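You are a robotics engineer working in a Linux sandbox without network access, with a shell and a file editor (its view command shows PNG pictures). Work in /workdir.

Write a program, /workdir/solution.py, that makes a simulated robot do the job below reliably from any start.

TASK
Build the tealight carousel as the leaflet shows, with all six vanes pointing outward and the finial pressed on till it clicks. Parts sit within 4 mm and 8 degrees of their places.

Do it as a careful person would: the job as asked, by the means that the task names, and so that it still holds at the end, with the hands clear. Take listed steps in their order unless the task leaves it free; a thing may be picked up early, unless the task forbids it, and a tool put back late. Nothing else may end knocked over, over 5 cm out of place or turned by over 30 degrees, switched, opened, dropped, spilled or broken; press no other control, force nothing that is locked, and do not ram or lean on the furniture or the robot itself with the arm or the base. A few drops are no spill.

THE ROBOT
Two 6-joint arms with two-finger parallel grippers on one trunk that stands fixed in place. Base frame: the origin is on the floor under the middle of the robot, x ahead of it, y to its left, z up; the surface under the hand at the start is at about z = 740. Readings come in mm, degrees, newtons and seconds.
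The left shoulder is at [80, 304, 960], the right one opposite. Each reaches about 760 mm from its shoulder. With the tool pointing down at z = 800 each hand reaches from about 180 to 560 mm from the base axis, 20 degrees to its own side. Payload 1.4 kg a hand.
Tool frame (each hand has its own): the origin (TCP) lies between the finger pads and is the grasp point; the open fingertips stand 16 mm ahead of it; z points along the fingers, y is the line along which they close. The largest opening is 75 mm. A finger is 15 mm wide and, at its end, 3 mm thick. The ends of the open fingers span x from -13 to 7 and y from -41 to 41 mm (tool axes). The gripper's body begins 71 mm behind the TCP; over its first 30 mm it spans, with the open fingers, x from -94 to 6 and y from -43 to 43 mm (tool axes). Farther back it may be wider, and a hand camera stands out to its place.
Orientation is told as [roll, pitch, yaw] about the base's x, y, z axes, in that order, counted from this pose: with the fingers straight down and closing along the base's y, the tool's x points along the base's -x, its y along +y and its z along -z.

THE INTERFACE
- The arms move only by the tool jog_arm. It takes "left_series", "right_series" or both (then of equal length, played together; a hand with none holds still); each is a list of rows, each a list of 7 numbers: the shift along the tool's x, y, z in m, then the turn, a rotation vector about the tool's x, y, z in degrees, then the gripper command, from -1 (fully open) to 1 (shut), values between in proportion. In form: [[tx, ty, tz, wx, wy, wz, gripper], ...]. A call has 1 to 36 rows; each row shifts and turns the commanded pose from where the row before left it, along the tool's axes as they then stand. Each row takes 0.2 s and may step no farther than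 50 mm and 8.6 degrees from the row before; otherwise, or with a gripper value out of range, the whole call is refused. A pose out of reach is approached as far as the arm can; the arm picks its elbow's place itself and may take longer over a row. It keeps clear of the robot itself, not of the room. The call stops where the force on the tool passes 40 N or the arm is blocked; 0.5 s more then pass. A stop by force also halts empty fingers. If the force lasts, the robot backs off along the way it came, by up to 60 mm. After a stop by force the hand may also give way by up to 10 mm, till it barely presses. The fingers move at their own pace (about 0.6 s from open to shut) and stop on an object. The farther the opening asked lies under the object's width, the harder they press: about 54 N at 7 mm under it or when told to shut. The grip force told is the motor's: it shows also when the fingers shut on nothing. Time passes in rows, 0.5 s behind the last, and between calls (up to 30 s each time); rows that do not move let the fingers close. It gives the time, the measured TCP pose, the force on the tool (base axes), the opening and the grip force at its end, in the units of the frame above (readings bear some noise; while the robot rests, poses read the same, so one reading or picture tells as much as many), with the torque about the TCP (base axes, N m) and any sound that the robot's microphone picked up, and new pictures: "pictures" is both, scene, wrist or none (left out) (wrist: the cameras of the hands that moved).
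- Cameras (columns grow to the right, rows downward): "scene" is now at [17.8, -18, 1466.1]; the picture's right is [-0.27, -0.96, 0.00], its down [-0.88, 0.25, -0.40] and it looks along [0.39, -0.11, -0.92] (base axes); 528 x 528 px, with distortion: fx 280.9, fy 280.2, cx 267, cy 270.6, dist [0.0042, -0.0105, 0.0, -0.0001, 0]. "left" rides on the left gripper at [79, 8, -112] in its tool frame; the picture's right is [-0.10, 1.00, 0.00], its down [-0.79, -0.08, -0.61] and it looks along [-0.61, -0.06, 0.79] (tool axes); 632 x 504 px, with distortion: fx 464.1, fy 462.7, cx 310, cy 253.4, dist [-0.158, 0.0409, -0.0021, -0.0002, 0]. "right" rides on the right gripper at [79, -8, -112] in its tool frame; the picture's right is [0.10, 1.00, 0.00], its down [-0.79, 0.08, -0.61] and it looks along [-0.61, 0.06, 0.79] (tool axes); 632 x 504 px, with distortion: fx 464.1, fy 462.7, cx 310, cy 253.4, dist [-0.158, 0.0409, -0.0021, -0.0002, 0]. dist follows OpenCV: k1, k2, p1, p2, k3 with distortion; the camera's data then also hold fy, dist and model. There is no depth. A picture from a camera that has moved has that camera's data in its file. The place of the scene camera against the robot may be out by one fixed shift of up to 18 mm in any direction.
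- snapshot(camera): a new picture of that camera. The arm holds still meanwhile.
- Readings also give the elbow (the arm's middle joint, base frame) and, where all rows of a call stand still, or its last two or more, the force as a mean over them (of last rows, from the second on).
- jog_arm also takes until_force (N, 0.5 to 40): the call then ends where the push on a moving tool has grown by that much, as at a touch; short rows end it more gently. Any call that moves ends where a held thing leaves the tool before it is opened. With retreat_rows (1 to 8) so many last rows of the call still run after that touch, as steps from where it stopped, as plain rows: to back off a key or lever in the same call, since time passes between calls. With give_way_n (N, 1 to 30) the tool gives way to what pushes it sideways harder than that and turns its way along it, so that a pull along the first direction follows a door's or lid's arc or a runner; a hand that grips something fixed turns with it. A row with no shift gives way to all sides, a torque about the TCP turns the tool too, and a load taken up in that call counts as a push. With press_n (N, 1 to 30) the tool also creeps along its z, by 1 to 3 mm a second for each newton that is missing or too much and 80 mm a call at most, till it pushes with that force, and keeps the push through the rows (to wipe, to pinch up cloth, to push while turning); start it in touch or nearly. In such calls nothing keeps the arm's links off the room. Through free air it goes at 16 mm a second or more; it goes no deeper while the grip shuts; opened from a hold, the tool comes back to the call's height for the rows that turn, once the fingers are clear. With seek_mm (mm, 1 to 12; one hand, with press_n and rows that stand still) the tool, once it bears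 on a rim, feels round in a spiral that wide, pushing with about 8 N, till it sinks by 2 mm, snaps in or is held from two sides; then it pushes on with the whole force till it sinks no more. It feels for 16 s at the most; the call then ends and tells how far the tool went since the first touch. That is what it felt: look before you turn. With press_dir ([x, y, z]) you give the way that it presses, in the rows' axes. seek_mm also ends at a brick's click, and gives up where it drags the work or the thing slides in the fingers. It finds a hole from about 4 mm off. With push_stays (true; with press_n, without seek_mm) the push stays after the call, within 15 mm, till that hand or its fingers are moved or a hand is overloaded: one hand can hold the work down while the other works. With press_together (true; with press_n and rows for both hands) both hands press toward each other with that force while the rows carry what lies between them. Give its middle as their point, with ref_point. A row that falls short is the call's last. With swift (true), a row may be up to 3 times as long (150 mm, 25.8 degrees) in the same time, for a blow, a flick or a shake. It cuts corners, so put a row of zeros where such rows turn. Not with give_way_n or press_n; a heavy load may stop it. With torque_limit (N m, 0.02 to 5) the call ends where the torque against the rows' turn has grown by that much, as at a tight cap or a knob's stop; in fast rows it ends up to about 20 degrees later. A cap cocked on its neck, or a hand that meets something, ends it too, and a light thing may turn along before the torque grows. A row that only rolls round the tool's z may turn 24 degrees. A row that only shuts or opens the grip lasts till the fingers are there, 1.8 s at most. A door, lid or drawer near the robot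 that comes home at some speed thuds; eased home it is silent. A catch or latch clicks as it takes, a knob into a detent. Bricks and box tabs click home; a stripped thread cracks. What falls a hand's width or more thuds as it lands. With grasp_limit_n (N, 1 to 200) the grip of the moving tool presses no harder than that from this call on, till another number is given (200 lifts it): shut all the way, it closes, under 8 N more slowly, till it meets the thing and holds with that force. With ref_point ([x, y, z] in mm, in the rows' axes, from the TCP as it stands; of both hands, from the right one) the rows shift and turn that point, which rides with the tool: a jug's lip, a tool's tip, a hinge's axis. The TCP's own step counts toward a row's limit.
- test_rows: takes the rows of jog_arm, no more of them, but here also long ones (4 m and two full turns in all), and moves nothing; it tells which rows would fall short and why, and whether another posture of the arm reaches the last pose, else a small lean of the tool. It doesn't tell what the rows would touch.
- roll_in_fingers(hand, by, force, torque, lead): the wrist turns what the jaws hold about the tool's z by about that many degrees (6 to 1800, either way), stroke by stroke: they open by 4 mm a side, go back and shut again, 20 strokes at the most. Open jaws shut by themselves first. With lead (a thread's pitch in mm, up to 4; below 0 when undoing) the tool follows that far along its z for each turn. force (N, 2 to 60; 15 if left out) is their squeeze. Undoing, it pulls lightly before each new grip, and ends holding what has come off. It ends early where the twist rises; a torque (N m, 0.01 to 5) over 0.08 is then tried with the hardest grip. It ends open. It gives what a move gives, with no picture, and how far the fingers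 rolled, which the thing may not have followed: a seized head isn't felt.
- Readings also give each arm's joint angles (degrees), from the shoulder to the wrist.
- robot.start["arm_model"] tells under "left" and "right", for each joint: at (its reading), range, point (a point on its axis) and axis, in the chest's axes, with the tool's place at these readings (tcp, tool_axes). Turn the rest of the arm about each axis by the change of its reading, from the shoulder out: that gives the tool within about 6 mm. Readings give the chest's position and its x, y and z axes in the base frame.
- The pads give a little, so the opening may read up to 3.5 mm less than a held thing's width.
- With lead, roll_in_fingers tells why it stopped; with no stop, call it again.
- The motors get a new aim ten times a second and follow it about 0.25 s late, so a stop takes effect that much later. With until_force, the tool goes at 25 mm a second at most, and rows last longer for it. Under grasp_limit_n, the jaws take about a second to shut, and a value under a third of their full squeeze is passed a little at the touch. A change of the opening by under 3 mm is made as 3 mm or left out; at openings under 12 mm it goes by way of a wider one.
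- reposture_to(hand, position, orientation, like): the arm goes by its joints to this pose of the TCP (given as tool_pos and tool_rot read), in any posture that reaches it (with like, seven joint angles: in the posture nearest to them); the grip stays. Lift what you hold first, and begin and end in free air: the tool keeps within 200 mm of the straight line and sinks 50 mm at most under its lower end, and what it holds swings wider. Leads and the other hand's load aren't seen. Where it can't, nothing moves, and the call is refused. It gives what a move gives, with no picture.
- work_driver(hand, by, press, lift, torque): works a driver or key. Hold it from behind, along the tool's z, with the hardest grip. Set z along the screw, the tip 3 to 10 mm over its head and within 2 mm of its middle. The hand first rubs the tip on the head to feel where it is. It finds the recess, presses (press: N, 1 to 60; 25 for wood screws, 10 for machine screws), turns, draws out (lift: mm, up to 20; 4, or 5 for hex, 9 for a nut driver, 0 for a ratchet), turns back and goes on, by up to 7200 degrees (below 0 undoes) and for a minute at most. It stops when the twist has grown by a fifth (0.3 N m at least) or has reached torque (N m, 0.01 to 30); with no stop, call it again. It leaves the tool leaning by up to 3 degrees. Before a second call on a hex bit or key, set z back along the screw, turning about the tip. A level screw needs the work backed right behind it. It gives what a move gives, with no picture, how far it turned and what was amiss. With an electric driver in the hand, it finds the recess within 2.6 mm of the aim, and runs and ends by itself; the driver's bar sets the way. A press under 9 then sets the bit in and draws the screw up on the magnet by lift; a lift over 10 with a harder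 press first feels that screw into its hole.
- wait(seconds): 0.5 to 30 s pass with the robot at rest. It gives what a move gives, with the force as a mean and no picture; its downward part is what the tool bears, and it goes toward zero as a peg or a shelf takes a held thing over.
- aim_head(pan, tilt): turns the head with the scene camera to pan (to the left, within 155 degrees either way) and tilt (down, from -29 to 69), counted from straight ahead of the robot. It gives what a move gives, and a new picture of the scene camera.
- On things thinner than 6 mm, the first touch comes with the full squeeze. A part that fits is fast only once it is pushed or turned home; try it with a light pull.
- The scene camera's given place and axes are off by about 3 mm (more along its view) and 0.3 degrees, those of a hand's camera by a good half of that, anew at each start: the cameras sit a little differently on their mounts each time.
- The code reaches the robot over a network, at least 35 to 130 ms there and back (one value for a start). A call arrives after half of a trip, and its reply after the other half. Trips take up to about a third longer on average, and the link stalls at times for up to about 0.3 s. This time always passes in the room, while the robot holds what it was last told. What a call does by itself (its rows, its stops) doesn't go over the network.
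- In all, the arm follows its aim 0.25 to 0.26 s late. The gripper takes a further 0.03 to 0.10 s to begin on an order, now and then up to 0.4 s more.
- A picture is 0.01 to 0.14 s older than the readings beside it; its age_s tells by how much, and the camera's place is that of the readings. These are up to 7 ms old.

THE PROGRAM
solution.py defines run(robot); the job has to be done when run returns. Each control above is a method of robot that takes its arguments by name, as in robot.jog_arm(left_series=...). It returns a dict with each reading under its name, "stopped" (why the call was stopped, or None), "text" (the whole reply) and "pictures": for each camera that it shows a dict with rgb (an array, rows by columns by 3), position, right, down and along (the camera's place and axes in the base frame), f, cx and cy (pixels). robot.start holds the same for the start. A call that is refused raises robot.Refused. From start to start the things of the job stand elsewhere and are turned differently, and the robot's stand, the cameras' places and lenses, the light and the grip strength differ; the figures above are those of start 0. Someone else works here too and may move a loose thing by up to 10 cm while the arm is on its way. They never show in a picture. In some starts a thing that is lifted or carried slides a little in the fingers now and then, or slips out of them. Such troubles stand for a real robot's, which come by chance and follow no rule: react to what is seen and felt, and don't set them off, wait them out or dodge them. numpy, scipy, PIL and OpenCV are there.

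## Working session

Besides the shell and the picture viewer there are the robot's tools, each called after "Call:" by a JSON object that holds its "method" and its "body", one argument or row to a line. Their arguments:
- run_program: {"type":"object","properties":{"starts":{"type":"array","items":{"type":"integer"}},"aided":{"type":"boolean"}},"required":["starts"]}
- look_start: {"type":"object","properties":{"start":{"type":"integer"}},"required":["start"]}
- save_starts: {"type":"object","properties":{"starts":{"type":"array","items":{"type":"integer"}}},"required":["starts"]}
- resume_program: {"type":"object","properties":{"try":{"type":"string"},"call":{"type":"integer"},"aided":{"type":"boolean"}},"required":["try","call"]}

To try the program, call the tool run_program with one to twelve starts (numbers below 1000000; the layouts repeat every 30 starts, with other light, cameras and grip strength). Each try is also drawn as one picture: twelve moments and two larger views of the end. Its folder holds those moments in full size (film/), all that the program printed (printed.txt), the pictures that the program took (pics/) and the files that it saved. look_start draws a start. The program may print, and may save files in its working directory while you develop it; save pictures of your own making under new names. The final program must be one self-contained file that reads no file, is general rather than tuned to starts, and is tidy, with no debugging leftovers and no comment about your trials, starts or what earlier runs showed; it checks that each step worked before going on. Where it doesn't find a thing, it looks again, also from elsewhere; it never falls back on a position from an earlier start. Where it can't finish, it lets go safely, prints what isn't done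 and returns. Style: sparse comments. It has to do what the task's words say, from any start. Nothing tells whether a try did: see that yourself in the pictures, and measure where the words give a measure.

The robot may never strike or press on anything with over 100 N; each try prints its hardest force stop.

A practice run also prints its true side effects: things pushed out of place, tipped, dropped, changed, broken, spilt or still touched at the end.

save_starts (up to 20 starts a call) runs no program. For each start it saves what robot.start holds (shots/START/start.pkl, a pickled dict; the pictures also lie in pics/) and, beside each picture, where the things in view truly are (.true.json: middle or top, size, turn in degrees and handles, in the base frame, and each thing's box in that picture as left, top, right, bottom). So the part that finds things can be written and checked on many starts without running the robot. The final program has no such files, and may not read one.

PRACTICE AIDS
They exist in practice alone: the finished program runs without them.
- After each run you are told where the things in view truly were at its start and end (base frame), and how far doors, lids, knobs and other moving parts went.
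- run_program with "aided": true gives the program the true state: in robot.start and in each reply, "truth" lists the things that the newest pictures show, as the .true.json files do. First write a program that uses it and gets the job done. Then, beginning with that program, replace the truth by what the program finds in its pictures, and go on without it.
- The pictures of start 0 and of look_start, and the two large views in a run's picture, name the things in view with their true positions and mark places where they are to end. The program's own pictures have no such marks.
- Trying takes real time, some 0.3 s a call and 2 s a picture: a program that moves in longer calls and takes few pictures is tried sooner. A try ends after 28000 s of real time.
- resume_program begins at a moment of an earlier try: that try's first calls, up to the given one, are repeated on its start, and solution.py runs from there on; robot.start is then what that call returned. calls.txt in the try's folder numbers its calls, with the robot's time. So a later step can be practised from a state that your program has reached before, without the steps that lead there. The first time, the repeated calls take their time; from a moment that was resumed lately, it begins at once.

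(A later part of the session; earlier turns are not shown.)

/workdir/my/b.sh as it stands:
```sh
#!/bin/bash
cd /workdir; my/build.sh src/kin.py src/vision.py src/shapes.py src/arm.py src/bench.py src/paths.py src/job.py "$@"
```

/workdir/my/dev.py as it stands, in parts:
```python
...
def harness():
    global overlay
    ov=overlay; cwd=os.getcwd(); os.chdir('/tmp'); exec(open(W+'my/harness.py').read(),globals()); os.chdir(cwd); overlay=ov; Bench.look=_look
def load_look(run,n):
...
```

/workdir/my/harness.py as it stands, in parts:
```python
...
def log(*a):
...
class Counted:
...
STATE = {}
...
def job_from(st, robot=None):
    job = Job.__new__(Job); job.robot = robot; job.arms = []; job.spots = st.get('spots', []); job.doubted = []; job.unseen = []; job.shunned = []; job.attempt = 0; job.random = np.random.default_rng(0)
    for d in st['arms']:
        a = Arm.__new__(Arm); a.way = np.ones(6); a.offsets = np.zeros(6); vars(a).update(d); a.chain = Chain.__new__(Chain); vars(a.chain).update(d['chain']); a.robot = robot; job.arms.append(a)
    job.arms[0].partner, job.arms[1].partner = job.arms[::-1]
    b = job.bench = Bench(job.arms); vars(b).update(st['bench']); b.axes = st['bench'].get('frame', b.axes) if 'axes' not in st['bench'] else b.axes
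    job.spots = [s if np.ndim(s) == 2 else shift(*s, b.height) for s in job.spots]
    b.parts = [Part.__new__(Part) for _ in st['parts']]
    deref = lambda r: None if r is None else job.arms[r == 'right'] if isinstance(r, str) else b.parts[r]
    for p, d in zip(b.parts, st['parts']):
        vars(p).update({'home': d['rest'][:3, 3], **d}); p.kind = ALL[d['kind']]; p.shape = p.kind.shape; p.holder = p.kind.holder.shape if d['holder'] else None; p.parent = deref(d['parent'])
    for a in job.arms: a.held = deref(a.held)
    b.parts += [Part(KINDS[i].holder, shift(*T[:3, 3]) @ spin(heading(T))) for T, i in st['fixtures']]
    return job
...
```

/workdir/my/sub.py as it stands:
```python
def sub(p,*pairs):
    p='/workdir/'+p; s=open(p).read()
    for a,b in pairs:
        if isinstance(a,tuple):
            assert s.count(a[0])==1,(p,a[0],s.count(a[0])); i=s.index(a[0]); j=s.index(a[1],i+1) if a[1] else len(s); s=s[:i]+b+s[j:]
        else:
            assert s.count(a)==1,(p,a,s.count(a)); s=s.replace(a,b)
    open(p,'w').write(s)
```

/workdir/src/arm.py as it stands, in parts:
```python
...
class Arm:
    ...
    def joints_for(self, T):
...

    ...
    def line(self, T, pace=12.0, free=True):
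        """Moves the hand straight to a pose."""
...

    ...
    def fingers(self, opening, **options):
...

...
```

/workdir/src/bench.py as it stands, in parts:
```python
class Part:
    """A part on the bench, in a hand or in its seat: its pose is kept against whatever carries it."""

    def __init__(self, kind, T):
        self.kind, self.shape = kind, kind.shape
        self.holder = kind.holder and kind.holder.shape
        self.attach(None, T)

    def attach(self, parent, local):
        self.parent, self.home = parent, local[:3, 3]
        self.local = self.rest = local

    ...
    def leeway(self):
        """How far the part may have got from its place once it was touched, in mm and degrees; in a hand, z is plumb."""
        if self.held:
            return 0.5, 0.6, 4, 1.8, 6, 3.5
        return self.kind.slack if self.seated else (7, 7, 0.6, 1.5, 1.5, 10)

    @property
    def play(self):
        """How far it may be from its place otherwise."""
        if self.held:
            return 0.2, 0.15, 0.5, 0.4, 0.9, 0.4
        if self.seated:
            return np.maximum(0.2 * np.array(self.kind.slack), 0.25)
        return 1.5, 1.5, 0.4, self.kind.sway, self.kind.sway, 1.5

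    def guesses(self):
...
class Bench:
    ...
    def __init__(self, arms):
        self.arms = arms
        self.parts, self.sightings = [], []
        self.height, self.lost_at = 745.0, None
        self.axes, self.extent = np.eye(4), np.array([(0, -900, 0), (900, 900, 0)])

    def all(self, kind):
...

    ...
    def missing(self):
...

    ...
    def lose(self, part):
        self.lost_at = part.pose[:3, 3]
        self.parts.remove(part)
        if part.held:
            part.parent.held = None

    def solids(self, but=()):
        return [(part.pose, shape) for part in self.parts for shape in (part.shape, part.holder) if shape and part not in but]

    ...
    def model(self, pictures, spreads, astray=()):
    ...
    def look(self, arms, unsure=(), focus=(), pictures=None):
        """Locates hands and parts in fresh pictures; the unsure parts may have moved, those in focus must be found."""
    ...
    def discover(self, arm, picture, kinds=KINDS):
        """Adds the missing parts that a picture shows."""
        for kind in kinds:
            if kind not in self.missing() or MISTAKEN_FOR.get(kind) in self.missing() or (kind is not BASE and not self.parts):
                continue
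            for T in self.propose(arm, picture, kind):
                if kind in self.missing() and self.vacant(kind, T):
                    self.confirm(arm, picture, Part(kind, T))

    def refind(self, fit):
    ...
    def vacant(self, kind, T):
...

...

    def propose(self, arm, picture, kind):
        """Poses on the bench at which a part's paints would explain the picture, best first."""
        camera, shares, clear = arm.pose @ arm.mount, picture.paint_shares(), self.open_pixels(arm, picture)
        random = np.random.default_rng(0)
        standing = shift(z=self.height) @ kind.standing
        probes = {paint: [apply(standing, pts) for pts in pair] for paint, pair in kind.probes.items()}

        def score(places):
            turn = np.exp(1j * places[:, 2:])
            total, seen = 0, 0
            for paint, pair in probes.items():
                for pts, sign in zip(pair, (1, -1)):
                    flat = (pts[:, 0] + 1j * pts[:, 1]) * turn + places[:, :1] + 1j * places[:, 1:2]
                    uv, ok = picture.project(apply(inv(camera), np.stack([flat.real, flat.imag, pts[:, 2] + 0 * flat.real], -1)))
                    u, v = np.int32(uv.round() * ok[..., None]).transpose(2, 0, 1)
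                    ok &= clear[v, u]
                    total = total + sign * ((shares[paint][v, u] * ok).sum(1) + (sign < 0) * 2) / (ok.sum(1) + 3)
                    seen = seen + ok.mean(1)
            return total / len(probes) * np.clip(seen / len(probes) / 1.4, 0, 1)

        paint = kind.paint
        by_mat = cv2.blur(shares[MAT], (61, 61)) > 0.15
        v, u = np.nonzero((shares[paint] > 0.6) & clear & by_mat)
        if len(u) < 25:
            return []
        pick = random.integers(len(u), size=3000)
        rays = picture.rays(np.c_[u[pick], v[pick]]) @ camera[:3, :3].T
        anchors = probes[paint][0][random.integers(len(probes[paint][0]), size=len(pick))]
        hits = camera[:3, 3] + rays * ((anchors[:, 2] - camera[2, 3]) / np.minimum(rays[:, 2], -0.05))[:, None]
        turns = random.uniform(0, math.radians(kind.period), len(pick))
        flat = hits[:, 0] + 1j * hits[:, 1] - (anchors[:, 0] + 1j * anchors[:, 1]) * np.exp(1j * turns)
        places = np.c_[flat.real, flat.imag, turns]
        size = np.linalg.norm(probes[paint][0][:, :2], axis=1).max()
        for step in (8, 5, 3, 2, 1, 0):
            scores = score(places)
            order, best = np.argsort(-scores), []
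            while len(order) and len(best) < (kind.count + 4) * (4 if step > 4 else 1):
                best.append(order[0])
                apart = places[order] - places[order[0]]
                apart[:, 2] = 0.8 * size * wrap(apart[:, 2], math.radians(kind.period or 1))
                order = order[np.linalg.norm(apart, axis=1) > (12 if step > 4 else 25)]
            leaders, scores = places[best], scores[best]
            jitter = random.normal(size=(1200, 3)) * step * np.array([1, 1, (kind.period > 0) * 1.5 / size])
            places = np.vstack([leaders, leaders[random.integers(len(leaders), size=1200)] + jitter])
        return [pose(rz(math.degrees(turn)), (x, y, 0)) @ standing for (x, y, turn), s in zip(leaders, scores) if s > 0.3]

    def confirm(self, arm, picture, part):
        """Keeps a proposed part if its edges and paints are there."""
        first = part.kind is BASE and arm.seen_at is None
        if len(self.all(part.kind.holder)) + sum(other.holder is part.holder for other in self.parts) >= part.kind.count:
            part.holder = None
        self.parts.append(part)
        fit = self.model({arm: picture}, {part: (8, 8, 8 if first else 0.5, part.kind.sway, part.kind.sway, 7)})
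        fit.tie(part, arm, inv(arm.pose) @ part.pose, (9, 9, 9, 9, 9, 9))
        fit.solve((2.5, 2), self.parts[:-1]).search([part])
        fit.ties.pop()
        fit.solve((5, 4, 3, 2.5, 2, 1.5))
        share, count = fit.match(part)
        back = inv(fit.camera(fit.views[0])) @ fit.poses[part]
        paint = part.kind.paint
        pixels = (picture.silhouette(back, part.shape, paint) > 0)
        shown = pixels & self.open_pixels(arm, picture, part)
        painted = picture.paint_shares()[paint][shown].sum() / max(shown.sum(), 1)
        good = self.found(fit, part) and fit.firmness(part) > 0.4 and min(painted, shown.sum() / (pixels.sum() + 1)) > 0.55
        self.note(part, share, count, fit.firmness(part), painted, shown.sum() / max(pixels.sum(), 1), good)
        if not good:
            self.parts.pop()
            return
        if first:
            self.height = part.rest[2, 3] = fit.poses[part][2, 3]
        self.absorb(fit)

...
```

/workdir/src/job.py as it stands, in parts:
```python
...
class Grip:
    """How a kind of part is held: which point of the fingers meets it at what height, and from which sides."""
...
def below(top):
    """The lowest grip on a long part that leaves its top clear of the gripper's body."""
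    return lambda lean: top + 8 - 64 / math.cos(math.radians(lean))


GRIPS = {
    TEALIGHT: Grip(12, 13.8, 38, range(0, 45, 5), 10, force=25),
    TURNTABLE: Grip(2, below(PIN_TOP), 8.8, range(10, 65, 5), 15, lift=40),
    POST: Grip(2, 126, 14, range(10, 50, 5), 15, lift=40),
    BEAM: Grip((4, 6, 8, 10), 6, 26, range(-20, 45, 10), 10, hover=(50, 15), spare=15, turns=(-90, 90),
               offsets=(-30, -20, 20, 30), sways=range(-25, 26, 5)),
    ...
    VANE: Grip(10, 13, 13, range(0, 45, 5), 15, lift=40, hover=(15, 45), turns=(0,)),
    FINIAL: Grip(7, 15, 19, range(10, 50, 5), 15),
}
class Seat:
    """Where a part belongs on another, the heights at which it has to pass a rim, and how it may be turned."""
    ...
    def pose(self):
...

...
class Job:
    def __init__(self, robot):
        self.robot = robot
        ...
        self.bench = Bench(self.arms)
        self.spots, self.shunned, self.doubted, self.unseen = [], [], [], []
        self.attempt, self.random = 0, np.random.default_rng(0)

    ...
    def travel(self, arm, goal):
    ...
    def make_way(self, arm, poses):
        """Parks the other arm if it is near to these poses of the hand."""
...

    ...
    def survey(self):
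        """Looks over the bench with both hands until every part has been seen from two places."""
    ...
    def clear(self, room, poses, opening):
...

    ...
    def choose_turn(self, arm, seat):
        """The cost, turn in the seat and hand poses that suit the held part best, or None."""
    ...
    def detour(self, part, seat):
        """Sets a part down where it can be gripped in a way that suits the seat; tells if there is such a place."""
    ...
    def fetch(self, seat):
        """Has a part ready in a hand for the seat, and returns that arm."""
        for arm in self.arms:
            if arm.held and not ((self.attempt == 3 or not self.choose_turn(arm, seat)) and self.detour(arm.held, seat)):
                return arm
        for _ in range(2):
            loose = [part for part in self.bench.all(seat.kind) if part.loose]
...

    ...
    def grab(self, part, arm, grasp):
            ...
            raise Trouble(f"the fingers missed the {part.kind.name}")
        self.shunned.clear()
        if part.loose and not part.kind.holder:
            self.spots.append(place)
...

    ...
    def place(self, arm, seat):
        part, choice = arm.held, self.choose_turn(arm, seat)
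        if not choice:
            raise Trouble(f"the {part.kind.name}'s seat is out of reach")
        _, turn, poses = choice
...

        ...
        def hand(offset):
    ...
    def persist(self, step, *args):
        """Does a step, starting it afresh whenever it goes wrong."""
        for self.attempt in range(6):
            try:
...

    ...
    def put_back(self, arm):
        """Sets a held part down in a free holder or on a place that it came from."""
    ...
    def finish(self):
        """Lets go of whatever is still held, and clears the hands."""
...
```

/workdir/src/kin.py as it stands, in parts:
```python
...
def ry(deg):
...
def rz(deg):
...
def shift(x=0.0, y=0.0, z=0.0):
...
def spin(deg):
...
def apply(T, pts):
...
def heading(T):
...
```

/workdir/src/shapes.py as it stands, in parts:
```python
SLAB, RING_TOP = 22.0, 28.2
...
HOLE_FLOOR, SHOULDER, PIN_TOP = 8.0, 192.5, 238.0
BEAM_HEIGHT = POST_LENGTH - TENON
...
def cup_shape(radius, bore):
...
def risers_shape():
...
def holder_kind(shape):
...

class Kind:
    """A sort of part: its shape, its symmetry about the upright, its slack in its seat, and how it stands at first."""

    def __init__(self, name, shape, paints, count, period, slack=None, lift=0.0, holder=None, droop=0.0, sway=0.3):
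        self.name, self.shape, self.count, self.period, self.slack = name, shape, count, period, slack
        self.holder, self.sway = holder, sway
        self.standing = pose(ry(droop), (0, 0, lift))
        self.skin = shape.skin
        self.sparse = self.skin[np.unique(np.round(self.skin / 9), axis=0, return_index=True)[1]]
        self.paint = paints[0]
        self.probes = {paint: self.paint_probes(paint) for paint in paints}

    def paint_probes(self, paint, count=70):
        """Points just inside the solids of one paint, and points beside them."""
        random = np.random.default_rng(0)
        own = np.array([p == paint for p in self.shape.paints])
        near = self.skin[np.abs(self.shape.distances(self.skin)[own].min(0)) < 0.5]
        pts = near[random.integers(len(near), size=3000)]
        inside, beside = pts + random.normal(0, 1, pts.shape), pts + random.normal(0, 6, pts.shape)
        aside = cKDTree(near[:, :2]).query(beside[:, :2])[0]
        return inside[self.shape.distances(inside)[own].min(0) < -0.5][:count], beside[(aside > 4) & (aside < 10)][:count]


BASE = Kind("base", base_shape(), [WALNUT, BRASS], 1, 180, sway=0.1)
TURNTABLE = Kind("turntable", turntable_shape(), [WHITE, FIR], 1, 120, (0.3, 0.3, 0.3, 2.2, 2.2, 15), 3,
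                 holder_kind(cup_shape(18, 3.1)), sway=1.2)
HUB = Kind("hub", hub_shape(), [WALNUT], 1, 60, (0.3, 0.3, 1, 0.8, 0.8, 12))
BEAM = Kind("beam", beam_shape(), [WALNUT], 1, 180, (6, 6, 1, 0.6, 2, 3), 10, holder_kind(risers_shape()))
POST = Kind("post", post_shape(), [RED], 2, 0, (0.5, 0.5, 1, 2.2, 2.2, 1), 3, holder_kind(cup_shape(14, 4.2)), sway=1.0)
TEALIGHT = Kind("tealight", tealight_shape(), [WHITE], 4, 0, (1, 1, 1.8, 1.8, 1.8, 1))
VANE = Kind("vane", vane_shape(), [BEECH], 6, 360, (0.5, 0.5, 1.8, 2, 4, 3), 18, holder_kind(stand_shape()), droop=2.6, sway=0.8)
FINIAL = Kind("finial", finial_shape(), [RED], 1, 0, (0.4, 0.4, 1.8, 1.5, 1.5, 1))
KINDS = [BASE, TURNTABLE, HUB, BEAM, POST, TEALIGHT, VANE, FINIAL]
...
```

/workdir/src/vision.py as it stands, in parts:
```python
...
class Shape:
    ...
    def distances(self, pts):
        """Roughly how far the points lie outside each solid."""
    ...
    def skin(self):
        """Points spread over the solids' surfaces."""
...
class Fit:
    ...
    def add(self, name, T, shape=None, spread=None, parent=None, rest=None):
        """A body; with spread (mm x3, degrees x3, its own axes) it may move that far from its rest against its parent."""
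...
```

```bash
cd /workdir; cat > /tmp/e.py <<'E'
exec(open('/workdir/my/sub.py').read())
sub('src/shapes.py',
(('class Kind:','BASE = Kind('),'''class Kind:
    """A sort of part: its shape, its symmetry about the upright, its slack in its seat, and how it stands or lies."""

    def __init__(self, name, shape, paints, count, period, slack=None, lift=0.0, holder=None, droop=0.0, sway=0.3, lying=()):
        self.name, self.shape, self.count, self.period, self.slack = name, shape, count, period, slack
        self.holder, self.sway, self.paint = holder, sway, paints[0]
        self.skin = shape.skin
        self.sparse = self.skin[np.unique(np.round(self.skin / 9), axis=0, return_index=True)[1]]
        self.standing = pose(ry(droop), (0, 0, lift))
        rests = [(self.standing, period)] + [(pose(R, (0, 0, -(self.skin @ R[2]).min())), 360) for R in lying]
        self.rests = [(T, turn, {paint: self.paint_probes(paint, T) for paint in paints}) for T, turn in rests]

    def paint_probes(self, paint, T, count=70):
        """Points just inside the solids of one paint, and points beside them, with the part at this pose."""
        random = np.random.default_rng(0)
        own = np.array([p == paint for p in self.shape.paints])
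        near = self.skin[np.abs(self.shape.distances(self.skin)[own].min(0)) < 0.5]
        pts = near[random.integers(len(near), size=3000)]
        inside, beside = pts + random.normal(0, 1, pts.shape), apply(T, pts + random.normal(0, 6, pts.shape))
        aside = cKDTree(apply(T, near)[:, :2]).query(beside[:, :2])[0]
        return apply(T, inside[self.shape.distances(inside)[own].min(0) < -0.5][:count]), beside[(aside > 4) & (aside < 10)][:count]


'''),
("holder_kind(cup_shape(18, 3.1)), sway=1.2)","holder_kind(cup_shape(18, 3.1)), sway=1.2,\n                 lying=[ry(tip) @ rz(roll) for tip in (101.7, 24.5) for roll in (0, 40, 80)])"),
("10, holder_kind(risers_shape()))","10, holder_kind(risers_shape()), lying=[ry(90)])"),
("holder_kind(cup_shape(14, 4.2)), sway=1.0)","holder_kind(cup_shape(14, 4.2)), sway=1.0,\n            lying=[ry(90)])"),
("(0.4, 0.4, 1.8, 1.5, 1.5, 1))","(0.4, 0.4, 1.8, 1.5, 1.5, 1), lying=[ry(85.5)])"),
)
sub('src/bench.py',
('''    def __init__(self, kind, T):
        self.kind, self.shape = kind, kind.shape
        self.holder = kind.holder and kind.holder.shape
        self.attach(None, T)

    def attach(self, parent, local):
        self.parent, self.home = parent, local[:3, 3]
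''','''    def __init__(self, kind, T, fallen=False):
        self.kind, self.shape = kind, kind.shape
        self.holder = kind.holder.shape if kind.holder and not fallen else None
        self.attach(None, T, fallen)

    def attach(self, parent, local, fallen=False):
        self.parent, self.home, self.fallen = parent, local[:3, 3], fallen
'''),
('''        return self.kind.slack if self.seated else (7, 7, 0.6, 1.5, 1.5, 10)
''','''        if self.fallen:
            return 8, 8, 8, 7, 7, 10
        return self.kind.slack if self.seated else (7, 7, 0.6, 1.5, 1.5, 10)
'''),
('''        return 1.5, 1.5, 0.4, self.kind.sway, self.kind.sway, 1.5
''','''        return (1.5,) * 6 if self.fallen else (1.5, 1.5, 0.4, self.kind.sway, self.kind.sway, 1.5)
'''),
('''        self.height, self.lost_at = 745.0, None
''','''        self.height, self.lost_at, self.dropped = 745.0, None, set()
'''),
('''        self.parts.remove(part)
        if part.held:
            part.parent.held = None
''','''        self.parts.remove(part)
        if part.fallen or not part.loose:
            self.dropped.add(part.kind)
        if part.held:
            part.parent.held = None
'''),
('''            for T in self.propose(arm, picture, kind):
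                if kind in self.missing() and self.vacant(kind, T):
                    self.confirm(arm, picture, Part(kind, T))
''','''            for rest in kind.rests[:1] if self.lost_at is None else kind.rests:
                for T in self.propose(arm, picture, kind.paint, kind.count, *rest) if kind in self.missing() else ():
                    if kind in self.missing() and self.vacant(kind, T):
                        self.confirm(arm, picture, Part(kind, T, kind in self.dropped or rest is not kind.rests[0]))
'''),
('''    def propose(self, arm, picture, kind):
''','''    def propose(self, arm, picture, paint, count, rest, period, probes):
'''),
('''        standing = shift(z=self.height) @ kind.standing
        probes = {paint: [apply(standing, pts) for pts in pair] for paint, pair in kind.probes.items()}
''','''        probes = {own: [pts + [0, 0, self.height] for pts in pair] for own, pair in probes.items()}
'''),
('''            for paint, pair in probes.items():
''','''            for own, pair in probes.items():
'''),
("((shares[paint][v, u] * ok).sum(1)","((shares[own][v, u] * ok).sum(1)"),
('''        paint = kind.paint
        by_mat''','''        by_mat'''),
("math.radians(kind.period), len(pick))","math.radians(period), len(pick))"),
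("(kind.count + 4)","(count + 4)"),
("math.radians(kind.period or 1)","math.radians(period or 1)"),
("(kind.period > 0)","(period > 0)"),
("pose(rz(math.degrees(turn)), (x, y, 0)) @ standing for","pose(rz(math.degrees(turn)), (x, y, self.height)) @ rest for"),
('''        fit = self.model({arm: picture}, {part: (8, 8, 8 if first else 0.5, part.kind.sway, part.kind.sway, 7)})
''','''        spread = part.leeway if part.fallen else (8, 8, 8 if first else 0.5, part.kind.sway, part.kind.sway, 7)
        fit = self.model({arm: picture}, {part: spread})
'''),
)
sub('src/job.py',
("    return lambda lean: top + 8 - 64 / math.cos(math.radians(lean))","    return lambda lean: top + 8 - 64 / math.cos(math.radians(min(lean, 60)))"),
("Grip(2, below(PIN_TOP), 8.8, range(10, 65, 5), 15, lift=40)","Grip(2, below(PIN_TOP), 8.8, range(10, 85, 5), 15, lift=40)"),
("Grip(2, 126, 14, range(10, 50, 5), 15, lift=40)","Grip((2, 12), 126, 14, range(10, 85, 5), 15, lift=40)"),
("Grip((4, 6, 8, 10), 6, 26,","Grip((4, 6, 8, 10, 12), 6, 26,"),
("Grip(7, 15, 19, range(10, 50, 5), 15)","Grip((7, 11), 15, 19, range(10, 85, 5), 15)"),
("self.attempt, self.random = 0, np.random.default_rng(0)","self.attempt, self.offers, self.random = 0, 0, np.random.default_rng(0)"),
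('''            if arm.held and not ((self.attempt == 3 or not self.choose_turn(arm, seat)) and self.detour(arm.held, seat)):
                return arm
''','''            if arm.held and not ((self.offers > 2 or not self.choose_turn(arm, seat)) and self.detour(arm.held, seat)):
                return arm
'''),
("        self.shunned.clear()\n","        self.shunned, self.offers = [], 0\n"),
('''        part, choice = arm.held, self.choose_turn(arm, seat)
''','''        part, choice = arm.held, self.choose_turn(arm, seat)
        self.offers += 1
'''),
("for self.attempt in range(6):","for self.attempt in range(8):"),
)
sub('my/harness.py',("job.attempt = 0;","job.attempt = job.offers = 0;"),("vars(p).update({'home'","vars(p).update({'fallen': False, 'home'"))
E
python3 /tmp/e.py
cat > my/carry.py <<'E'
DROPS = {}
def nominal(job, kind):
    bench = job.bench; base = bench.all(BASE)[0]
    if kind is BEAM: return Seat(BEAM, base, shift(z=HOLE_FLOOR + BEAM_HEIGHT), [84], (0, 180))
    if kind is HUB: return Seat(HUB, base, shift(z=HOLE_FLOOR + SHOULDER), [45], np.arange(0, 360, 60))
    if kind is TURNTABLE: return Seat(kind, base, shift(z=HOLE_FLOOR), [14], heading(bench.axes) - heading(base.pose) + np.arange(0, 360, 120))
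    if kind is POST: return Seat(kind, base, shift(0, 80, HOLE_FLOOR), [14])
    if kind is TEALIGHT: return Seat(kind, base, shift(66, 56, SLAB), [6.2])
    if kind is FINIAL: return Seat(kind, base, shift(z=HOLE_FLOOR + SHOULDER + 36), [10])
    if kind is VANE: return Seat(kind, base, shift(z=HOLE_FLOOR + SHOULDER) @ spin(25 - heading(base.pose)) @ shift(36, 0, 16), [15.6], (0,))
def trips(job, kind, count, drop):
    seat = nominal(job, kind); arm = job.fetch(seat); here = arm.q.copy()
    _, turn, poses = job.choose_turn(arm, seat); job.make_way(arm, poses)
    there = arm.joints_for(shift(z=4) @ poses[1])
    if drop:
        share = drop.pop()
        arm.line(shift(z=15) @ arm.pose); job.travel(arm, arm.joints_for(shift(*(share * (arm.hand(there) - arm.pose)[:3, 3])) @ arm.pose))
        log('DROP', kind.name); arm.fingers(arm.opening + 25); arm.fingers(0)
    for k in range(count):
        job.travel(arm, there); job.bench.look([arm]); job.travel(arm, here); job.bench.look([arm])
    job.put_back(arm)
    log('BACK', kind.name)
def run(robot):
    t0 = time.time(); s = int(os.getcwd().split('start')[-1].split('_')[0])
    job = STATE['job'] = Job(Counted(robot)); job.survey()
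    for kind, count, drop in PLAN(s):
        try: job.persist(trips, job, kind, count, list(drop))
        except Trouble as t:
            print('FAILED', kind.name, t); log('FAILED', kind.name, t); job.finish()
            if job.bench.missing(): job.bench.parts += [Part(k, shift(2000, 0, 0)) for k in job.bench.missing()]
    print(job.robot.n, f't {job.robot.t:.0f} real {time.time() - t0:.0f} cpu {time.process_time():.0f}')
E
cat > my/plan.py <<'E'
def PLAN(s): return [(BEAM, 6, ())] + ([(HUB, 3, ()), (TURNTABLE, 3, ()), (TEALIGHT, 3, ()), (VANE, 3, ()), (BEAM, 3, ())] if s % 30 in (20, 23, 28) else [])
E
my/b.sh my/harness.py my/plan.py my/carry.py; python3 -c "
exec(open('/workdir/my/dev.py').read())
for k in KINDS: print(k.name,[(r[0][2,3].round(1),[len(p[0]) for p in r[2].values()]) for r in k.rests], len(GRIPS[k].poses) if k in GRIPS else 0)"
```

```text
base [(np.float64(0.0), [70, 70])] 0
turntable [(np.float64(3.0), [70, 70]), (np.float64(50.4), [70, 70]), (np.float64(50.6), [70, 70]), (np.float64(50.5), [70, 70]), (np.float64(0.7), [70, 70]), (np.float64(0.8), [70, 70]), (np.float64(0.5), [70, 70])] 540
hub [(np.float64(0.0), [70])] 324
beam [(np.float64(10.0), [70]), (np.float64(13.0), [70])] 3080
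post [(np.float64(3.0), [70]), (np.float64(8.0), [70])] 1080
tealight [(np.float64(0.0), [70])] 324
vane [(np.float64(18.0), [70])] 9
finial [(np.float64(0.0), [70]), (np.float64(8.7), [70])] 1080
```

```bash
cd /workdir; sed -i 's/(101.7, 24.5)/(101.7, 26.4)/' src/shapes.py; my/b.sh my/harness.py my/plan.py my/carry.py
```

```text
(no output)
```

Call:
{"method": "run_program", "body": {
  "starts": [16,8,11,23,28,50],
  "aided": true
}}

```text
start 16: the program ran to its end; ended at 159 s after 68 calls; force stops 0; side effects: none; picture: runs/031_start16/film.png
truly, at the start (base frame, mm): carousel base middle [471.0, -202.0, 763.0], turned -90.0 degrees; tree turntable middle [489.0, 128.0, 871.0], turned -90.0 degrees; tealight middle [330.0, -38.0, 757.0], turned -90.0 degrees; tealight middle [329.0, 34.0, 757.0], turned -90.0 degrees; tealight middle [402.0, -37.0, 757.0], turned -90.0 degrees; tealight middle [401.0, 35.0, 757.0], turned -90.0 degrees; turned post middle [334.0, 107.0, 836.0], turned -90.0 degrees; turned post middle [333.0, 167.0, 836.0], turned -90.0 degrees; top beam middle [598.0, -461.0, 765.0], turned -90.0 degrees; spoked hub middle [520.0, -6.0, 767.0], turned -80.0 degrees; fan vane middle [359.0, -383.0, 769.0], turned 0.0 degrees; fan vane middle [360.0, -463.0, 769.0], turned 0.0 degrees; fan vane middle [360.0, -543.0, 769.0], turned 0.0 degrees; fan vane middle [484.0, -382.0, 769.0], turned 0.0 degrees; fan vane middle [485.0, -462.0, 769.0], turned 0.0 degrees; fan vane middle [485.0, -542.0, 769.0], turned 0.0 degrees
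truly, at the end (base frame, mm): carousel base middle [471.0, -202.0, 763.0], turned -90.0 degrees; tree turntable middle [489.0, 128.0, 871.0], turned -90.0 degrees; tealight middle [330.0, -38.0, 757.0], turned -90.0 degrees; tealight middle [329.0, 34.0, 757.0], turned -90.0 degrees; tealight middle [402.0, -37.0, 757.0], turned -90.0 degrees; tealight middle [401.0, 35.0, 757.0], turned -90.0 degrees; turned post middle [334.0, 107.0, 836.0], turned -90.0 degrees; turned post middle [333.0, 167.0, 836.0], turned -90.0 degrees; top beam middle [601.0, -463.0, 765.0], turned -90.0 degrees; spoked hub middle [520.0, -6.0, 767.0], turned -80.0 degrees; fan vane middle [359.0, -383.0, 769.0], turned 0.0 degrees; fan vane middle [360.0, -463.0, 769.0], turned 0.0 degrees; fan vane middle [360.0, -543.0, 769.0], turned 0.0 degrees; fan vane middle [484.0, -382.0, 769.0], turned 0.0 degrees; fan vane middle [485.0, -462.0, 769.0], turned 0.0 degrees; fan vane middle [485.0, -542.0, 769.0], turned 0.0 degrees
68 t 158 real 167 cpu 34

start 8: the program ran to its end; ended at 120 s after 47 calls; force stops 0; side effects: carousel yoke is still touched; picture: runs/031_start8/film.png
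truly, at the start (base frame, mm): carousel base middle [460.0, -205.0, 763.0], turned -90.0 degrees; tree turntable middle [480.0, 125.0, 871.0], turned -90.0 degrees; tealight middle [320.0, -40.0, 757.0], turned -90.0 degrees; tealight middle [320.0, 32.0, 757.0], turned -90.0 degrees; tealight middle [392.0, -40.0, 757.0], turned -90.0 degrees; tealight middle [392.0, 32.0, 757.0], turned -90.0 degrees; turned post middle [325.0, 105.0, 836.0], turned -90.0 degrees; turned post middle [325.0, 165.0, 836.0], turned -90.0 degrees; top beam middle [585.0, -465.0, 765.0], turned -90.0 degrees; spoked hub middle [510.0, -10.0, 767.0], turned -80.0 degrees; fan vane middle [347.0, -385.0, 769.0], turned 0.0 degrees; fan vane middle [347.0, -465.0, 769.0], turned 0.0 degrees; fan vane middle [347.0, -545.0, 769.0], turned 0.0 degrees; fan vane middle [472.0, -385.0, 769.0], turned 0.0 degrees; fan vane middle [472.0, -465.0, 769.0], turned 0.0 degrees; fan vane middle [472.0, -545.0, 769.0], turned 0.0 degrees
truly, at the end (base frame, mm): carousel base middle [460.0, -205.0, 763.0], turned -90.0 degrees; tree turntable middle [480.0, 125.0, 871.0], turned -90.0 degrees; tealight middle [320.0, -40.0, 757.0], turned -90.0 degrees; tealight middle [320.0, 32.0, 757.0], turned -90.0 degrees; tealight middle [392.0, -40.0, 757.0], turned -90.0 degrees; tealight middle [392.0, 32.0, 757.0], turned -90.0 degrees; turned post middle [325.0, 105.0, 836.0], turned -90.0 degrees; turned post middle [325.0, 165.0, 836.0], turned -90.0 degrees; top beam middle [581.0, -462.0, 781.0], turned -90.0 degrees; spoked hub middle [510.0, -10.0, 767.0], turned -80.0 degrees; fan vane middle [347.0, -385.0, 769.0], turned 0.0 degrees; fan vane middle [347.0, -465.0, 769.0], turned 0.0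 degrees; fan vane middle [347.0, -545.0, 769.0], turned 0.0 degrees; fan vane middle [472.0, -385.0, 769.0], turned 0.0 degrees; fan vane middle [472.0, -465.0, 769.0], turned 0.0 degrees; fan vane middle [472.0, -545.0, 769.0], turned 0.0 degrees
47 t 120 real 130 cpu 30

start 11: the program ran to its end; ended at 149 s after 60 calls; force stops 0; side effects: none; picture: runs/031_start11/film.png
truly, at the start (base frame, mm): carousel base middle [460.0, -205.0, 763.0], turned -90.0 degrees; tree turntable middle [480.0, 125.0, 871.0], turned -90.0 degrees; tealight middle [320.0, -40.0, 757.0], turned -90.0 degrees; tealight middle [320.0, 32.0, 757.0], turned -90.0 degrees; tealight middle [392.0, -40.0, 757.0], turned -90.0 degrees; tealight middle [392.0, 32.0, 757.0], turned -90.0 degrees; turned post middle [325.0, 105.0, 836.0], turned -90.0 degrees; turned post middle [325.0, 165.0, 836.0], turned -90.0 degrees; top beam middle [585.0, -465.0, 765.0], turned -90.0 degrees; spoked hub middle [510.0, -10.0, 767.0], turned -80.0 degrees; fan vane middle [347.0, -385.0, 769.0], turned 0.0 degrees; fan vane middle [347.0, -465.0, 769.0], turned 0.0 degrees; fan vane middle [347.0, -545.0, 769.0], turned 0.0 degrees; fan vane middle [472.0, -385.0, 769.0], turned 0.0 degrees; fan vane middle [472.0, -465.0, 769.0], turned 0.0 degrees; fan vane middle [472.0, -545.0, 769.0], turned 0.0 degrees
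truly, at the end (base frame, mm): carousel base middle [460.0, -205.0, 763.0], turned -90.0 degrees; tree turntable middle [480.0, 125.0, 871.0], turned -90.0 degrees; tealight middle [320.0, -40.0, 757.0], turned -90.0 degrees; tealight middle [320.0, 32.0, 757.0], turned -90.0 degrees; tealight middle [392.0, 32.0, 757.0], turned -90.0 degrees; turned post middle [325.0, 165.0, 836.0], turned -90.0 degrees; top beam middle [586.0, -466.0, 765.0], turned -90.0 degrees; spoked hub middle [510.0, -10.0, 767.0], turned -80.0 degrees; fan vane middle [347.0, -385.0, 769.0], turned 0.0 degrees; fan vane middle [347.0, -465.0, 769.0], turned 0.0 degrees; fan vane middle [347.0, -545.0, 769.0], turned 0.0 degrees; fan vane middle [472.0, -385.0, 769.0], turned 0.0 degrees; fan vane middle [472.0, -465.0, 769.0], turned 0.0 degrees; fan vane middle [472.0, -545.0, 769.0], turned 0.0 degrees; finial middle [580.0, 65.0, 764.0], turned -90.0 degrees; carousel board middle [450.0, -205.0, 753.0], turned -90.0 degrees
60 t 149 real 160 cpu 36

start 23: the program ran to its end; ended at 582 s after 231 calls; force stops 0; side effects: none; picture: runs/031_start23/film.png
truly, at the start (base frame, mm): carousel base middle [469.0, -198.0, 763.0], turned -90.0 degrees; tree turntable middle [488.0, 132.0, 871.0], turned -90.0 degrees; tealight middle [329.0, -34.0, 757.0], turned -90.0 degrees; tealight middle [328.0, 38.0, 757.0], turned -90.0 degrees; tealight middle [401.0, -34.0, 757.0], turned -90.0 degrees; tealight middle [400.0, 38.0, 757.0], turned -90.0 degrees; turned post middle [333.0, 111.0, 836.0], turned -90.0 degrees; turned post middle [333.0, 171.0, 836.0], turned -90.0 degrees; top beam middle [595.0, -458.0, 765.0], turned -90.0 degrees; spoked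 hub middle [518.0, -3.0, 767.0], turned -80.0 degrees; fan vane middle [357.0, -379.0, 769.0], turned 0.0 degrees; fan vane middle [357.0, -459.0, 769.0], turned 0.0 degrees; fan vane middle [357.0, -539.0, 769.0], turned 0.0 degrees; fan vane middle [482.0, -378.0, 769.0], turned 0.0 degrees; fan vane middle [482.0, -458.0, 769.0], turned 0.0 degrees; fan vane middle [482.0, -538.0, 769.0], turned 0.0 degrees
truly, at the end (base frame, mm): carousel base middle [469.0, -198.0, 763.0], turned -90.0 degrees; tree turntable middle [488.0, 132.0, 871.0], turned -90.0 degrees; tealight middle [329.0, -34.0, 757.0], turned -90.0 degrees; tealight middle [400.0, 38.0, 757.0], turned -90.0 degrees; turned post middle [333.0, 111.0, 836.0], turned -90.0 degrees; turned post middle [333.0, 171.0, 836.0], turned -90.0 degrees; top beam middle [598.0, -458.0, 765.0], turned -90.0 degrees; spoked hub middle [521.0, 0.0, 767.0], turned -79.0 degrees; fan vane middle [357.0, -379.0, 769.0], turned 0.0 degrees; fan vane middle [357.0, -459.0, 769.0], turned 0.0 degrees; fan vane middle [357.0, -539.0, 769.0], turned 0.0 degrees; fan vane middle [482.0, -379.0, 769.0], turned 0.0 degrees; fan vane middle [482.0, -458.0, 769.0], turned 0.0 degrees; fan vane middle [482.0, -538.0, 769.0], turned 0.0 degrees; finial middle [588.0, 72.0, 764.0], turned -90.0 degrees; carousel board middle [459.0, -199.0, 753.0], turned -90.0 degrees
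231 t 582 real 569 cpu 126

start 28: the program ran to its end; ended at 567 s after 223 calls; force stops 0; side effects: none; picture: runs/031_start28/film.png
truly, at the start (base frame, mm): carousel base middle [467.0, -171.0, 763.0], turned -90.0 degrees; tree turntable middle [488.0, 159.0, 871.0], turned -90.0 degrees; tealight middle [328.0, -5.0, 757.0], turned -90.0 degrees; tealight middle [328.0, 67.0, 757.0], turned -90.0 degrees; tealight middle [400.0, -5.0, 757.0], turned -90.0 degrees; tealight middle [400.0, 67.0, 757.0], turned -90.0 degrees; turned post middle [333.0, 140.0, 836.0], turned -90.0 degrees; turned post middle [334.0, 200.0, 836.0], turned -90.0 degrees; top beam middle [590.0, -431.0, 765.0], turned -90.0 degrees; spoked hub middle [518.0, 24.0, 767.0], turned -80.0 degrees; fan vane middle [352.0, -350.0, 769.0], turned 0.0 degrees; fan vane middle [352.0, -430.0, 769.0], turned 0.0 degrees; fan vane middle [352.0, -510.0, 769.0], turned 0.0 degrees; fan vane middle [477.0, -351.0, 769.0], turned 0.0 degrees; fan vane middle [477.0, -431.0, 769.0], turned 0.0 degrees; fan vane middle [477.0, -511.0, 769.0], turned 0.0 degrees
truly, at the end (base frame, mm): carousel base middle [467.0, -171.0, 763.0], turned -90.0 degrees; tree turntable middle [488.0, 159.0, 871.0], turned -90.0 degrees; tealight middle [328.0, -5.0, 757.0], turned -90.0 degrees; tealight middle [328.0, 67.0, 757.0], turned -90.0 degrees; tealight middle [400.0, -5.0, 757.0], turned -90.0 degrees; tealight middle [400.0, 67.0, 757.0], turned -90.0 degrees; turned post middle [333.0, 140.0, 836.0], turned -90.0 degrees; turned post middle [334.0, 200.0, 836.0], turned -90.0 degrees; top beam middle [590.0, -431.0, 765.0], turned -90.0 degrees; spoked hub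 middle [523.0, 27.0, 767.0], turned -80.0 degrees; fan vane middle [352.0, -350.0, 769.0], turned 0.0 degrees; fan vane middle [352.0, -430.0, 769.0], turned 0.0 degrees; fan vane middle [352.0, -510.0, 769.0], turned 0.0 degrees; fan vane middle [477.0, -351.0, 769.0], turned 0.0 degrees; fan vane middle [477.0, -431.0, 769.0], turned 0.0 degrees; fan vane middle [477.0, -511.0, 769.0], turned 0.0 degrees
223 t 567 real 540 cpu 96

start 50: the program ran to its end; ended at 560 s after 199 calls; force stops 0; side effects: carousel hub is still touched; picture: runs/031_start50/film.png
truly, at the start (base frame, mm): carousel base middle [411.0, -176.0, 763.0], turned -90.0 degrees; tree turntable middle [431.0, 154.0, 871.0], turned -90.0 degrees; tealight middle [271.0, -12.0, 757.0], turned -90.0 degrees; tealight middle [271.0, 60.0, 757.0], turned -90.0 degrees; tealight middle [343.0, -12.0, 757.0], turned -90.0 degrees; tealight middle [343.0, 60.0, 757.0], turned -90.0 degrees; turned post middle [276.0, 133.0, 836.0], turned -90.0 degrees; turned post middle [276.0, 193.0, 836.0], turned -90.0 degrees; top beam middle [537.0, -436.0, 765.0], turned -90.0 degrees; spoked hub middle [461.0, 19.0, 767.0], turned -80.0 degrees; fan vane middle [298.0, -357.0, 769.0], turned 0.0 degrees; fan vane middle [298.0, -437.0, 769.0], turned 0.0 degrees; fan vane middle [299.0, -517.0, 769.0], turned 0.0 degrees; fan vane middle [423.0, -356.0, 769.0], turned 0.0 degrees; fan vane middle [423.0, -436.0, 769.0], turned 0.0 degrees; fan vane middle [424.0, -516.0, 769.0], turned 0.0 degrees
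truly, at the end (base frame, mm): carousel base middle [411.0, -176.0, 763.0], turned -90.0 degrees; tree turntable middle [431.0, 154.0, 871.0], turned -90.0 degrees; tealight middle [271.0, -12.0, 757.0], turned -90.0 degrees; tealight middle [271.0, 60.0, 757.0], turned -90.0 degrees; tealight middle [343.0, -12.0, 757.0], turned -90.0 degrees; tealight middle [343.0, 60.0, 757.0], turned -90.0 degrees; turned post middle [276.0, 133.0, 836.0], turned -90.0 degrees; turned post middle [276.0, 193.0, 836.0], turned -90.0 degrees; top beam middle [535.0, -438.0, 765.0], turned 90.0 degrees; spoked hub middle [456.0, 4.0, 782.0], turned -64.0 degrees; fan vane middle [298.0, -357.0, 769.0], turned 0.0 degrees; fan vane middle [298.0, -437.0, 769.0], turned 0.0 degrees; fan vane middle [299.0, -517.0, 769.0], turned 0.0 degrees; fan vane middle [423.0, -356.0, 769.0], turned 0.0 degrees; fan vane middle [423.0, -436.0, 769.0], turned 0.0 degrees; fan vane middle [424.0, -516.0, 769.0], turned 0.0 degrees
TROUBLE 47 the right arm finds no way
TROUBLE 75 the left arm was stopped: out of reach
199 t 559 real 593 cpu 104
```

```bash
cd /workdir; for r in 8 23 28 50; do echo == $r; grep -E "GRASP|opening|TROUBLE|BACK|held" runs/031_start$r/out.txt | sed -E 's/ [lr] [0-9]+\/[0-9]+ d=[0-9.]+mm,[0-9.]+°//g' | awk '{ if ($0 ~ /held/) { match($0,/\[[^]]*\]/); s=substr($0,RSTART+1,RLENGTH-2); n=split(s,a," "); m=0; for(i=1;i<=n;i++){v=a[i]<0?-a[i]:a[i]; if(v>m)m=v}; if (m>1.5) print } else print }' | cut -c1-130; done
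```

```text
== 8
 GRASP beam right 17.96 -91.26 [12 t=34]
    opening 26.8 [0.84 2.5  0.76] 
  look 33 held 0.92/202 [ 0.3  0.5 -0.2  3.5 -0.3 -0.7] 1.0s
  look 43 held 0.71/157 [-0.3  0.8 -2.8  3.4  0.7 -1. ] 3.3s
  look 47 held 0.85/144 [-0.3  0.3  0.   1.6  0.2 -0.3] 0.7s
BACK beam
== 23
 GRASP beam right 20.0 89.75 [12 t=34]
    opening 27.2 [1.15 0.36 1.34] 
  look 33 held 0.74/186 [-0.3 -0.6  0.8 -5.3  4.1  0.1] 1.0s
  look 39 held 0.77/167 [-0.1 -0.4 -0.  -1.8  0.2  0.1] vane14:0.59/96 1.1s
BACK beam
 GRASP hub right 30.0 49.84 [61 t=156]
    opening 20.8 [ 1.7  -1.06 -0.79] 
BACK hub
BACK turntable
 GRASP tealight right 10.0 40.92 [111 t=290]
    opening 36.5 [ 0.46 -0.56 -0.04] 
BACK tealight
 GRASP vane right 25.0 -0.33 [146 t=390]
    opening 12.2 [-1.04 -0.99 -0.18] 
BACK vane
 GRASP beam right 20.0 91.37 [189 t=484]
    opening 27.2 [1.15 0.52 1.25] 
  look 206 held 0.81/186 [-0.2 -0.3  0.  -2.4  1.   0.3] 0.7s
BACK beam
== 28
 GRASP beam right 22.27 91.51 [12 t=35]
    opening 27.4 [-2.18 -0.25  1.91] 
BACK beam
 GRASP hub right 30.0 49.46 [63 t=155]
    opening 20.7 [-0.5   0.51  0.25] 
  look 79 held 0.95/801 [ 0.5  0.2 -0.1  1.1 -3.3  1.8] 0.2s
BACK hub
BACK turntable
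BACK tealight
 GRASP vane right 30.0 -0.46 [132 t=351]
    opening 12.2 [-0.34  0.04 -0.19] 
BACK vane
 GRASP beam right 22.27 91.65 [178 t=459]
    opening 27.4 [-0.84  0.26  2.04] 
BACK beam
== 50
 GRASP beam right 10.0 -90.03 [14 t=38]
    opening 26.3 [ 0.06 -1.39  2.27] 
  look 38 held 0.80/148 [-0.4  0.2  1.   3.4  0.9 -0.2] 0.9s
  look 40 held 0.83/130 [-0.6  0.6 -1.6  3.9  3.5  0.3] 3.1s
 TROUBLE the right arm finds no way [47 t=132]
  look 49 held 0.73/128 [-0.3 -0.1 -1.6  0.4  1.8 -0.1] vane9:0.45/38 0.3s
  look 51 held 0.75/129 [ 0.3  0.1  1.6 -0.4 -1.8  0.1] 0.3s
  look 53 held 0.76/129 [-0.3 -0.1 -1.6  0.4  1.8 -0.1] vane9:0.51/43 0.3s
  look 55 held 0.76/131 [ 0.3  0.1  1.6 -0.3 -1.8  0.1] 0.3s
  look 57 held 0.73/131 [-0.3 -0.1 -1.6  0.3  1.8 -0.1] 0.3s
  look 59 held 0.74/131 [ 0.3  0.1  1.6 -0.4 -1.8  0.1] 0.4s
  look 61 held 0.75/131 [-0.3 -0.1 -1.6  0.4  1.8 -0.1] 0.3s
  look 63 held 0.75/130 [ 0.3  0.1  1.7 -0.4 -1.9  0.1] 0.3s
  look 65 held 0.76/128 [-0.3 -0.1 -1.6  0.3  1.8 -0.1] 0.3s
  look 67 held 0.76/132 [ 0.3  0.1  1.6 -0.3 -1.8  0.1] 0.4s
  look 69 held 0.75/130 [-0.3 -0.1 -1.6  0.3  1.8 -0.2] 0.3s
  look 71 held 0.75/128 [ 0.3  0.1  1.6 -0.4 -1.9  0.1] 0.3s
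 TROUBLE the left arm was stopped: out of reach [75 t=182]
  look 80 held 0.78/131 [-0.4 -0.1 -1.9  0.8  2.1 -0.1] 0.6s
  look 83 held 0.85/135 [ 0.2  0.1  1.8 -0.6 -1.8  0.1] 0.5s
  look 86 held 0.76/128 [-0.2 -0.1 -1.6  0.2  1.6 -0.1] 0.4s
  look 98 held 0.72/129 [-0.4  0.2 -1.   0.2  3.1  0.2] vane9:0.56/39 0.4s
BACK beam
 GRASP hub right 25.0 50.18 [127 t=346]
    opening 20.9 [-0.34  1.56  1.38] 
  look 143 held 0.98/833 [ 0.3  0.2 -0.3  1.7 -1.4  4.1] 1.0s
BACK hub
  look 153 held 0.95/837 [ 0.3  0.1 -0.1  1.  -1.7  2.2] 0.4s
  look 155 held 0.96/815 [ 0.   0.2 -0.3  1.8 -1.9  3. ] 0.4s
BACK turntable
  look 165 held 0.95/830 [-0.2  0.1  0.   1.2 -0.3  2.1] 0.6s
BACK tealight
  look 177 held 0.94/851 [-2.2  0.1 -1.3  1.1  3.8  1.9] 0.5s
BACK vane
BACK beam
```

```bash
cd /workdir; for r in 16 11; do echo == $r; grep -E "GRASP|opening|held" runs/031_start$r/out.txt | sed -E 's/ [lr] [0-9]+\/[0-9]+ d=[0-9.]+mm,[0-9.]+°//g' | cut -c1-90; done; sed -n 250,260p runs/030_start23/calls.txt | cut -c1-300; sed -n 236,240p runs/027_start20/calls.txt | cut -c1-200;  sed -n 294,299p runs/030_start28/calls.txt | cut -c1-200
```

```text
== 16
 GRASP beam right 20.0 90.32 [12 t=35]
    opening 27.2 [ 0.64 -0.38  1.6 ] 
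  look 23 held 0.85/188 [ 0.  -0.1 -0.1 -0.1 -0.  -0.5] 0.2s
  look 25 held 0.77/189 [ 0.1  0.1  0.2  0.2 -0.2 -0. ] 0.4s
  look 27 held 0.88/188 [-0.1 -0.1 -0.2 -0.2  0.2  0.1] 0.3s
  look 29 held 0.80/188 [ 0.1  0.1  0.3  0.2 -0.2 -0. ] post3:0.48/31 0.5s
  look 31 held 0.88/188 [-0.1 -0.1 -0.2 -0.2  0.2  0.1] 0.4s
  look 33 held 0.79/189 [ 0.1  0.1  0.2  0.2 -0.1 -0. ] 0.4s
  look 35 held 0.87/188 [-0.1 -0.1 -0.2 -0.2  0.1  0.1] 0.4s
  look 37 held 0.82/189 [ 0.1  0.1  0.2  0.2 -0.2 -0. ] post3:0.54/26 0.5s
  look 39 held 0.88/187 [-0.1 -0.1 -0.2 -0.2  0.2  0.1] 0.4s
  look 41 held 0.82/188 [ 0.   0.1  0.2  0.2 -0.2 -0. ] 0.4s
  look 43 held 0.88/187 [-0.  -0.1 -0.1 -0.2  0.2  0.1] 0.3s
  look 45 held 0.81/187 [ 0.1  0.   0.1  0.2 -0.2 -0.1] 0.5s
  look 47 held 0.87/188 [-0.1 -0.1 -0.1 -0.2  0.2  0.1] 0.4s
  look 51 held 0.90/347 [-0.1  0.   0.1  0.2  0.   0. ] 3.6s
  look 54 held 0.90/345 [-0.1 -0.   0.  -0.1  0.1  0. ] 0.5s
  look 58 held 0.89/345 [-0. -0. -0. -0. -0.  0.] 0.3s
  look 64 held 0.91/359 [-0.  -0.  -0.1  0.   0.1  0. ] 2.0s
== 11
 GRASP beam right 15.0 -89.73 [12 t=36]
    opening 26.8 [0.42 0.07 1.87] 
  look 23 held 0.89/203 [ 0.1  0.   0.1  0.1 -0.4 -0.4] 0.2s
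  look 25 held 0.82/205 [ 0.1 -0.  -0.2 -0.2 -0.6  0.1] 3.6s
  look 27 held 0.90/202 [-0.1  0.   0.1  0.3  0.5 -0.1] 0.4s
  look 29 held 0.85/204 [ 0.1 -0.  -0.1 -0.2 -0.6  0.1] 0.4s
  look 31 held 0.89/199 [-0.1  0.   0.1  0.2  0.6 -0.1] 0.5s
  look 33 held 0.85/204 [ 0.1 -0.  -0.1 -0.2 -0.6  0.1] 0.4s
  look 35 held 0.90/201 [-0.1  0.   0.2  0.2  0.6 -0.1] 0.4s
  look 37 held 0.84/204 [ 0.1 -0.  -0.1 -0.2 -0.7  0.1] 0.4s
  look 39 held 0.90/201 [-0.1  0.   0.1  0.2  0.6 -0.1] 0.4s
  look 41 held 0.82/204 [ 0.1 -0.  -0.1 -0.2 -0.6  0.1] 0.4s
  look 43 held 0.90/201 [-0.1  0.   0.2  0.2  0.6 -0.1] vane7:0.51/63 0.4s
  look 45 held 0.81/204 [ 0.1 -0.  -0.2 -0.2 -0.6  0.1] 0.4s
  look 47 held 0.91/201 [-0.1  0.   0.2  0.2  0.6 -0.1] vane7:0.44/62 0.4s
  look 51 held 0.91/367 [-0.   0.   0.   0.  -0.1  0. ] 3.6s
  look 56 held 0.90/364 [ 0.   0.  -0.1  0.2  0.1 -0. ] 0.4s
250 660.7 s jog_arm
251 665.5 s jog_arm
252 670.0 s jog_arm
253 670.1 s snapshot
254 671.5 s jog_arm
255 674.2 s jog_arm
256 674.3 s snapshot
257 681.7 s jog_arm
258 686.1 s jog_arm
259 687.3 s jog_arm
260 692.0 s jog_arm
236 576.6 s jog_arm
237 579.4 s jog_arm
238 579.5 s snapshot
239 583.5 s jog_arm
240 584.7 s jog_arm
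294 760.9 s jog_arm
295 763.7 s jog_arm
296 763.8 s snapshot
297 770.5 s jog_arm
298 774.4 s jog_arm
299 775.6 s jog_arm
```

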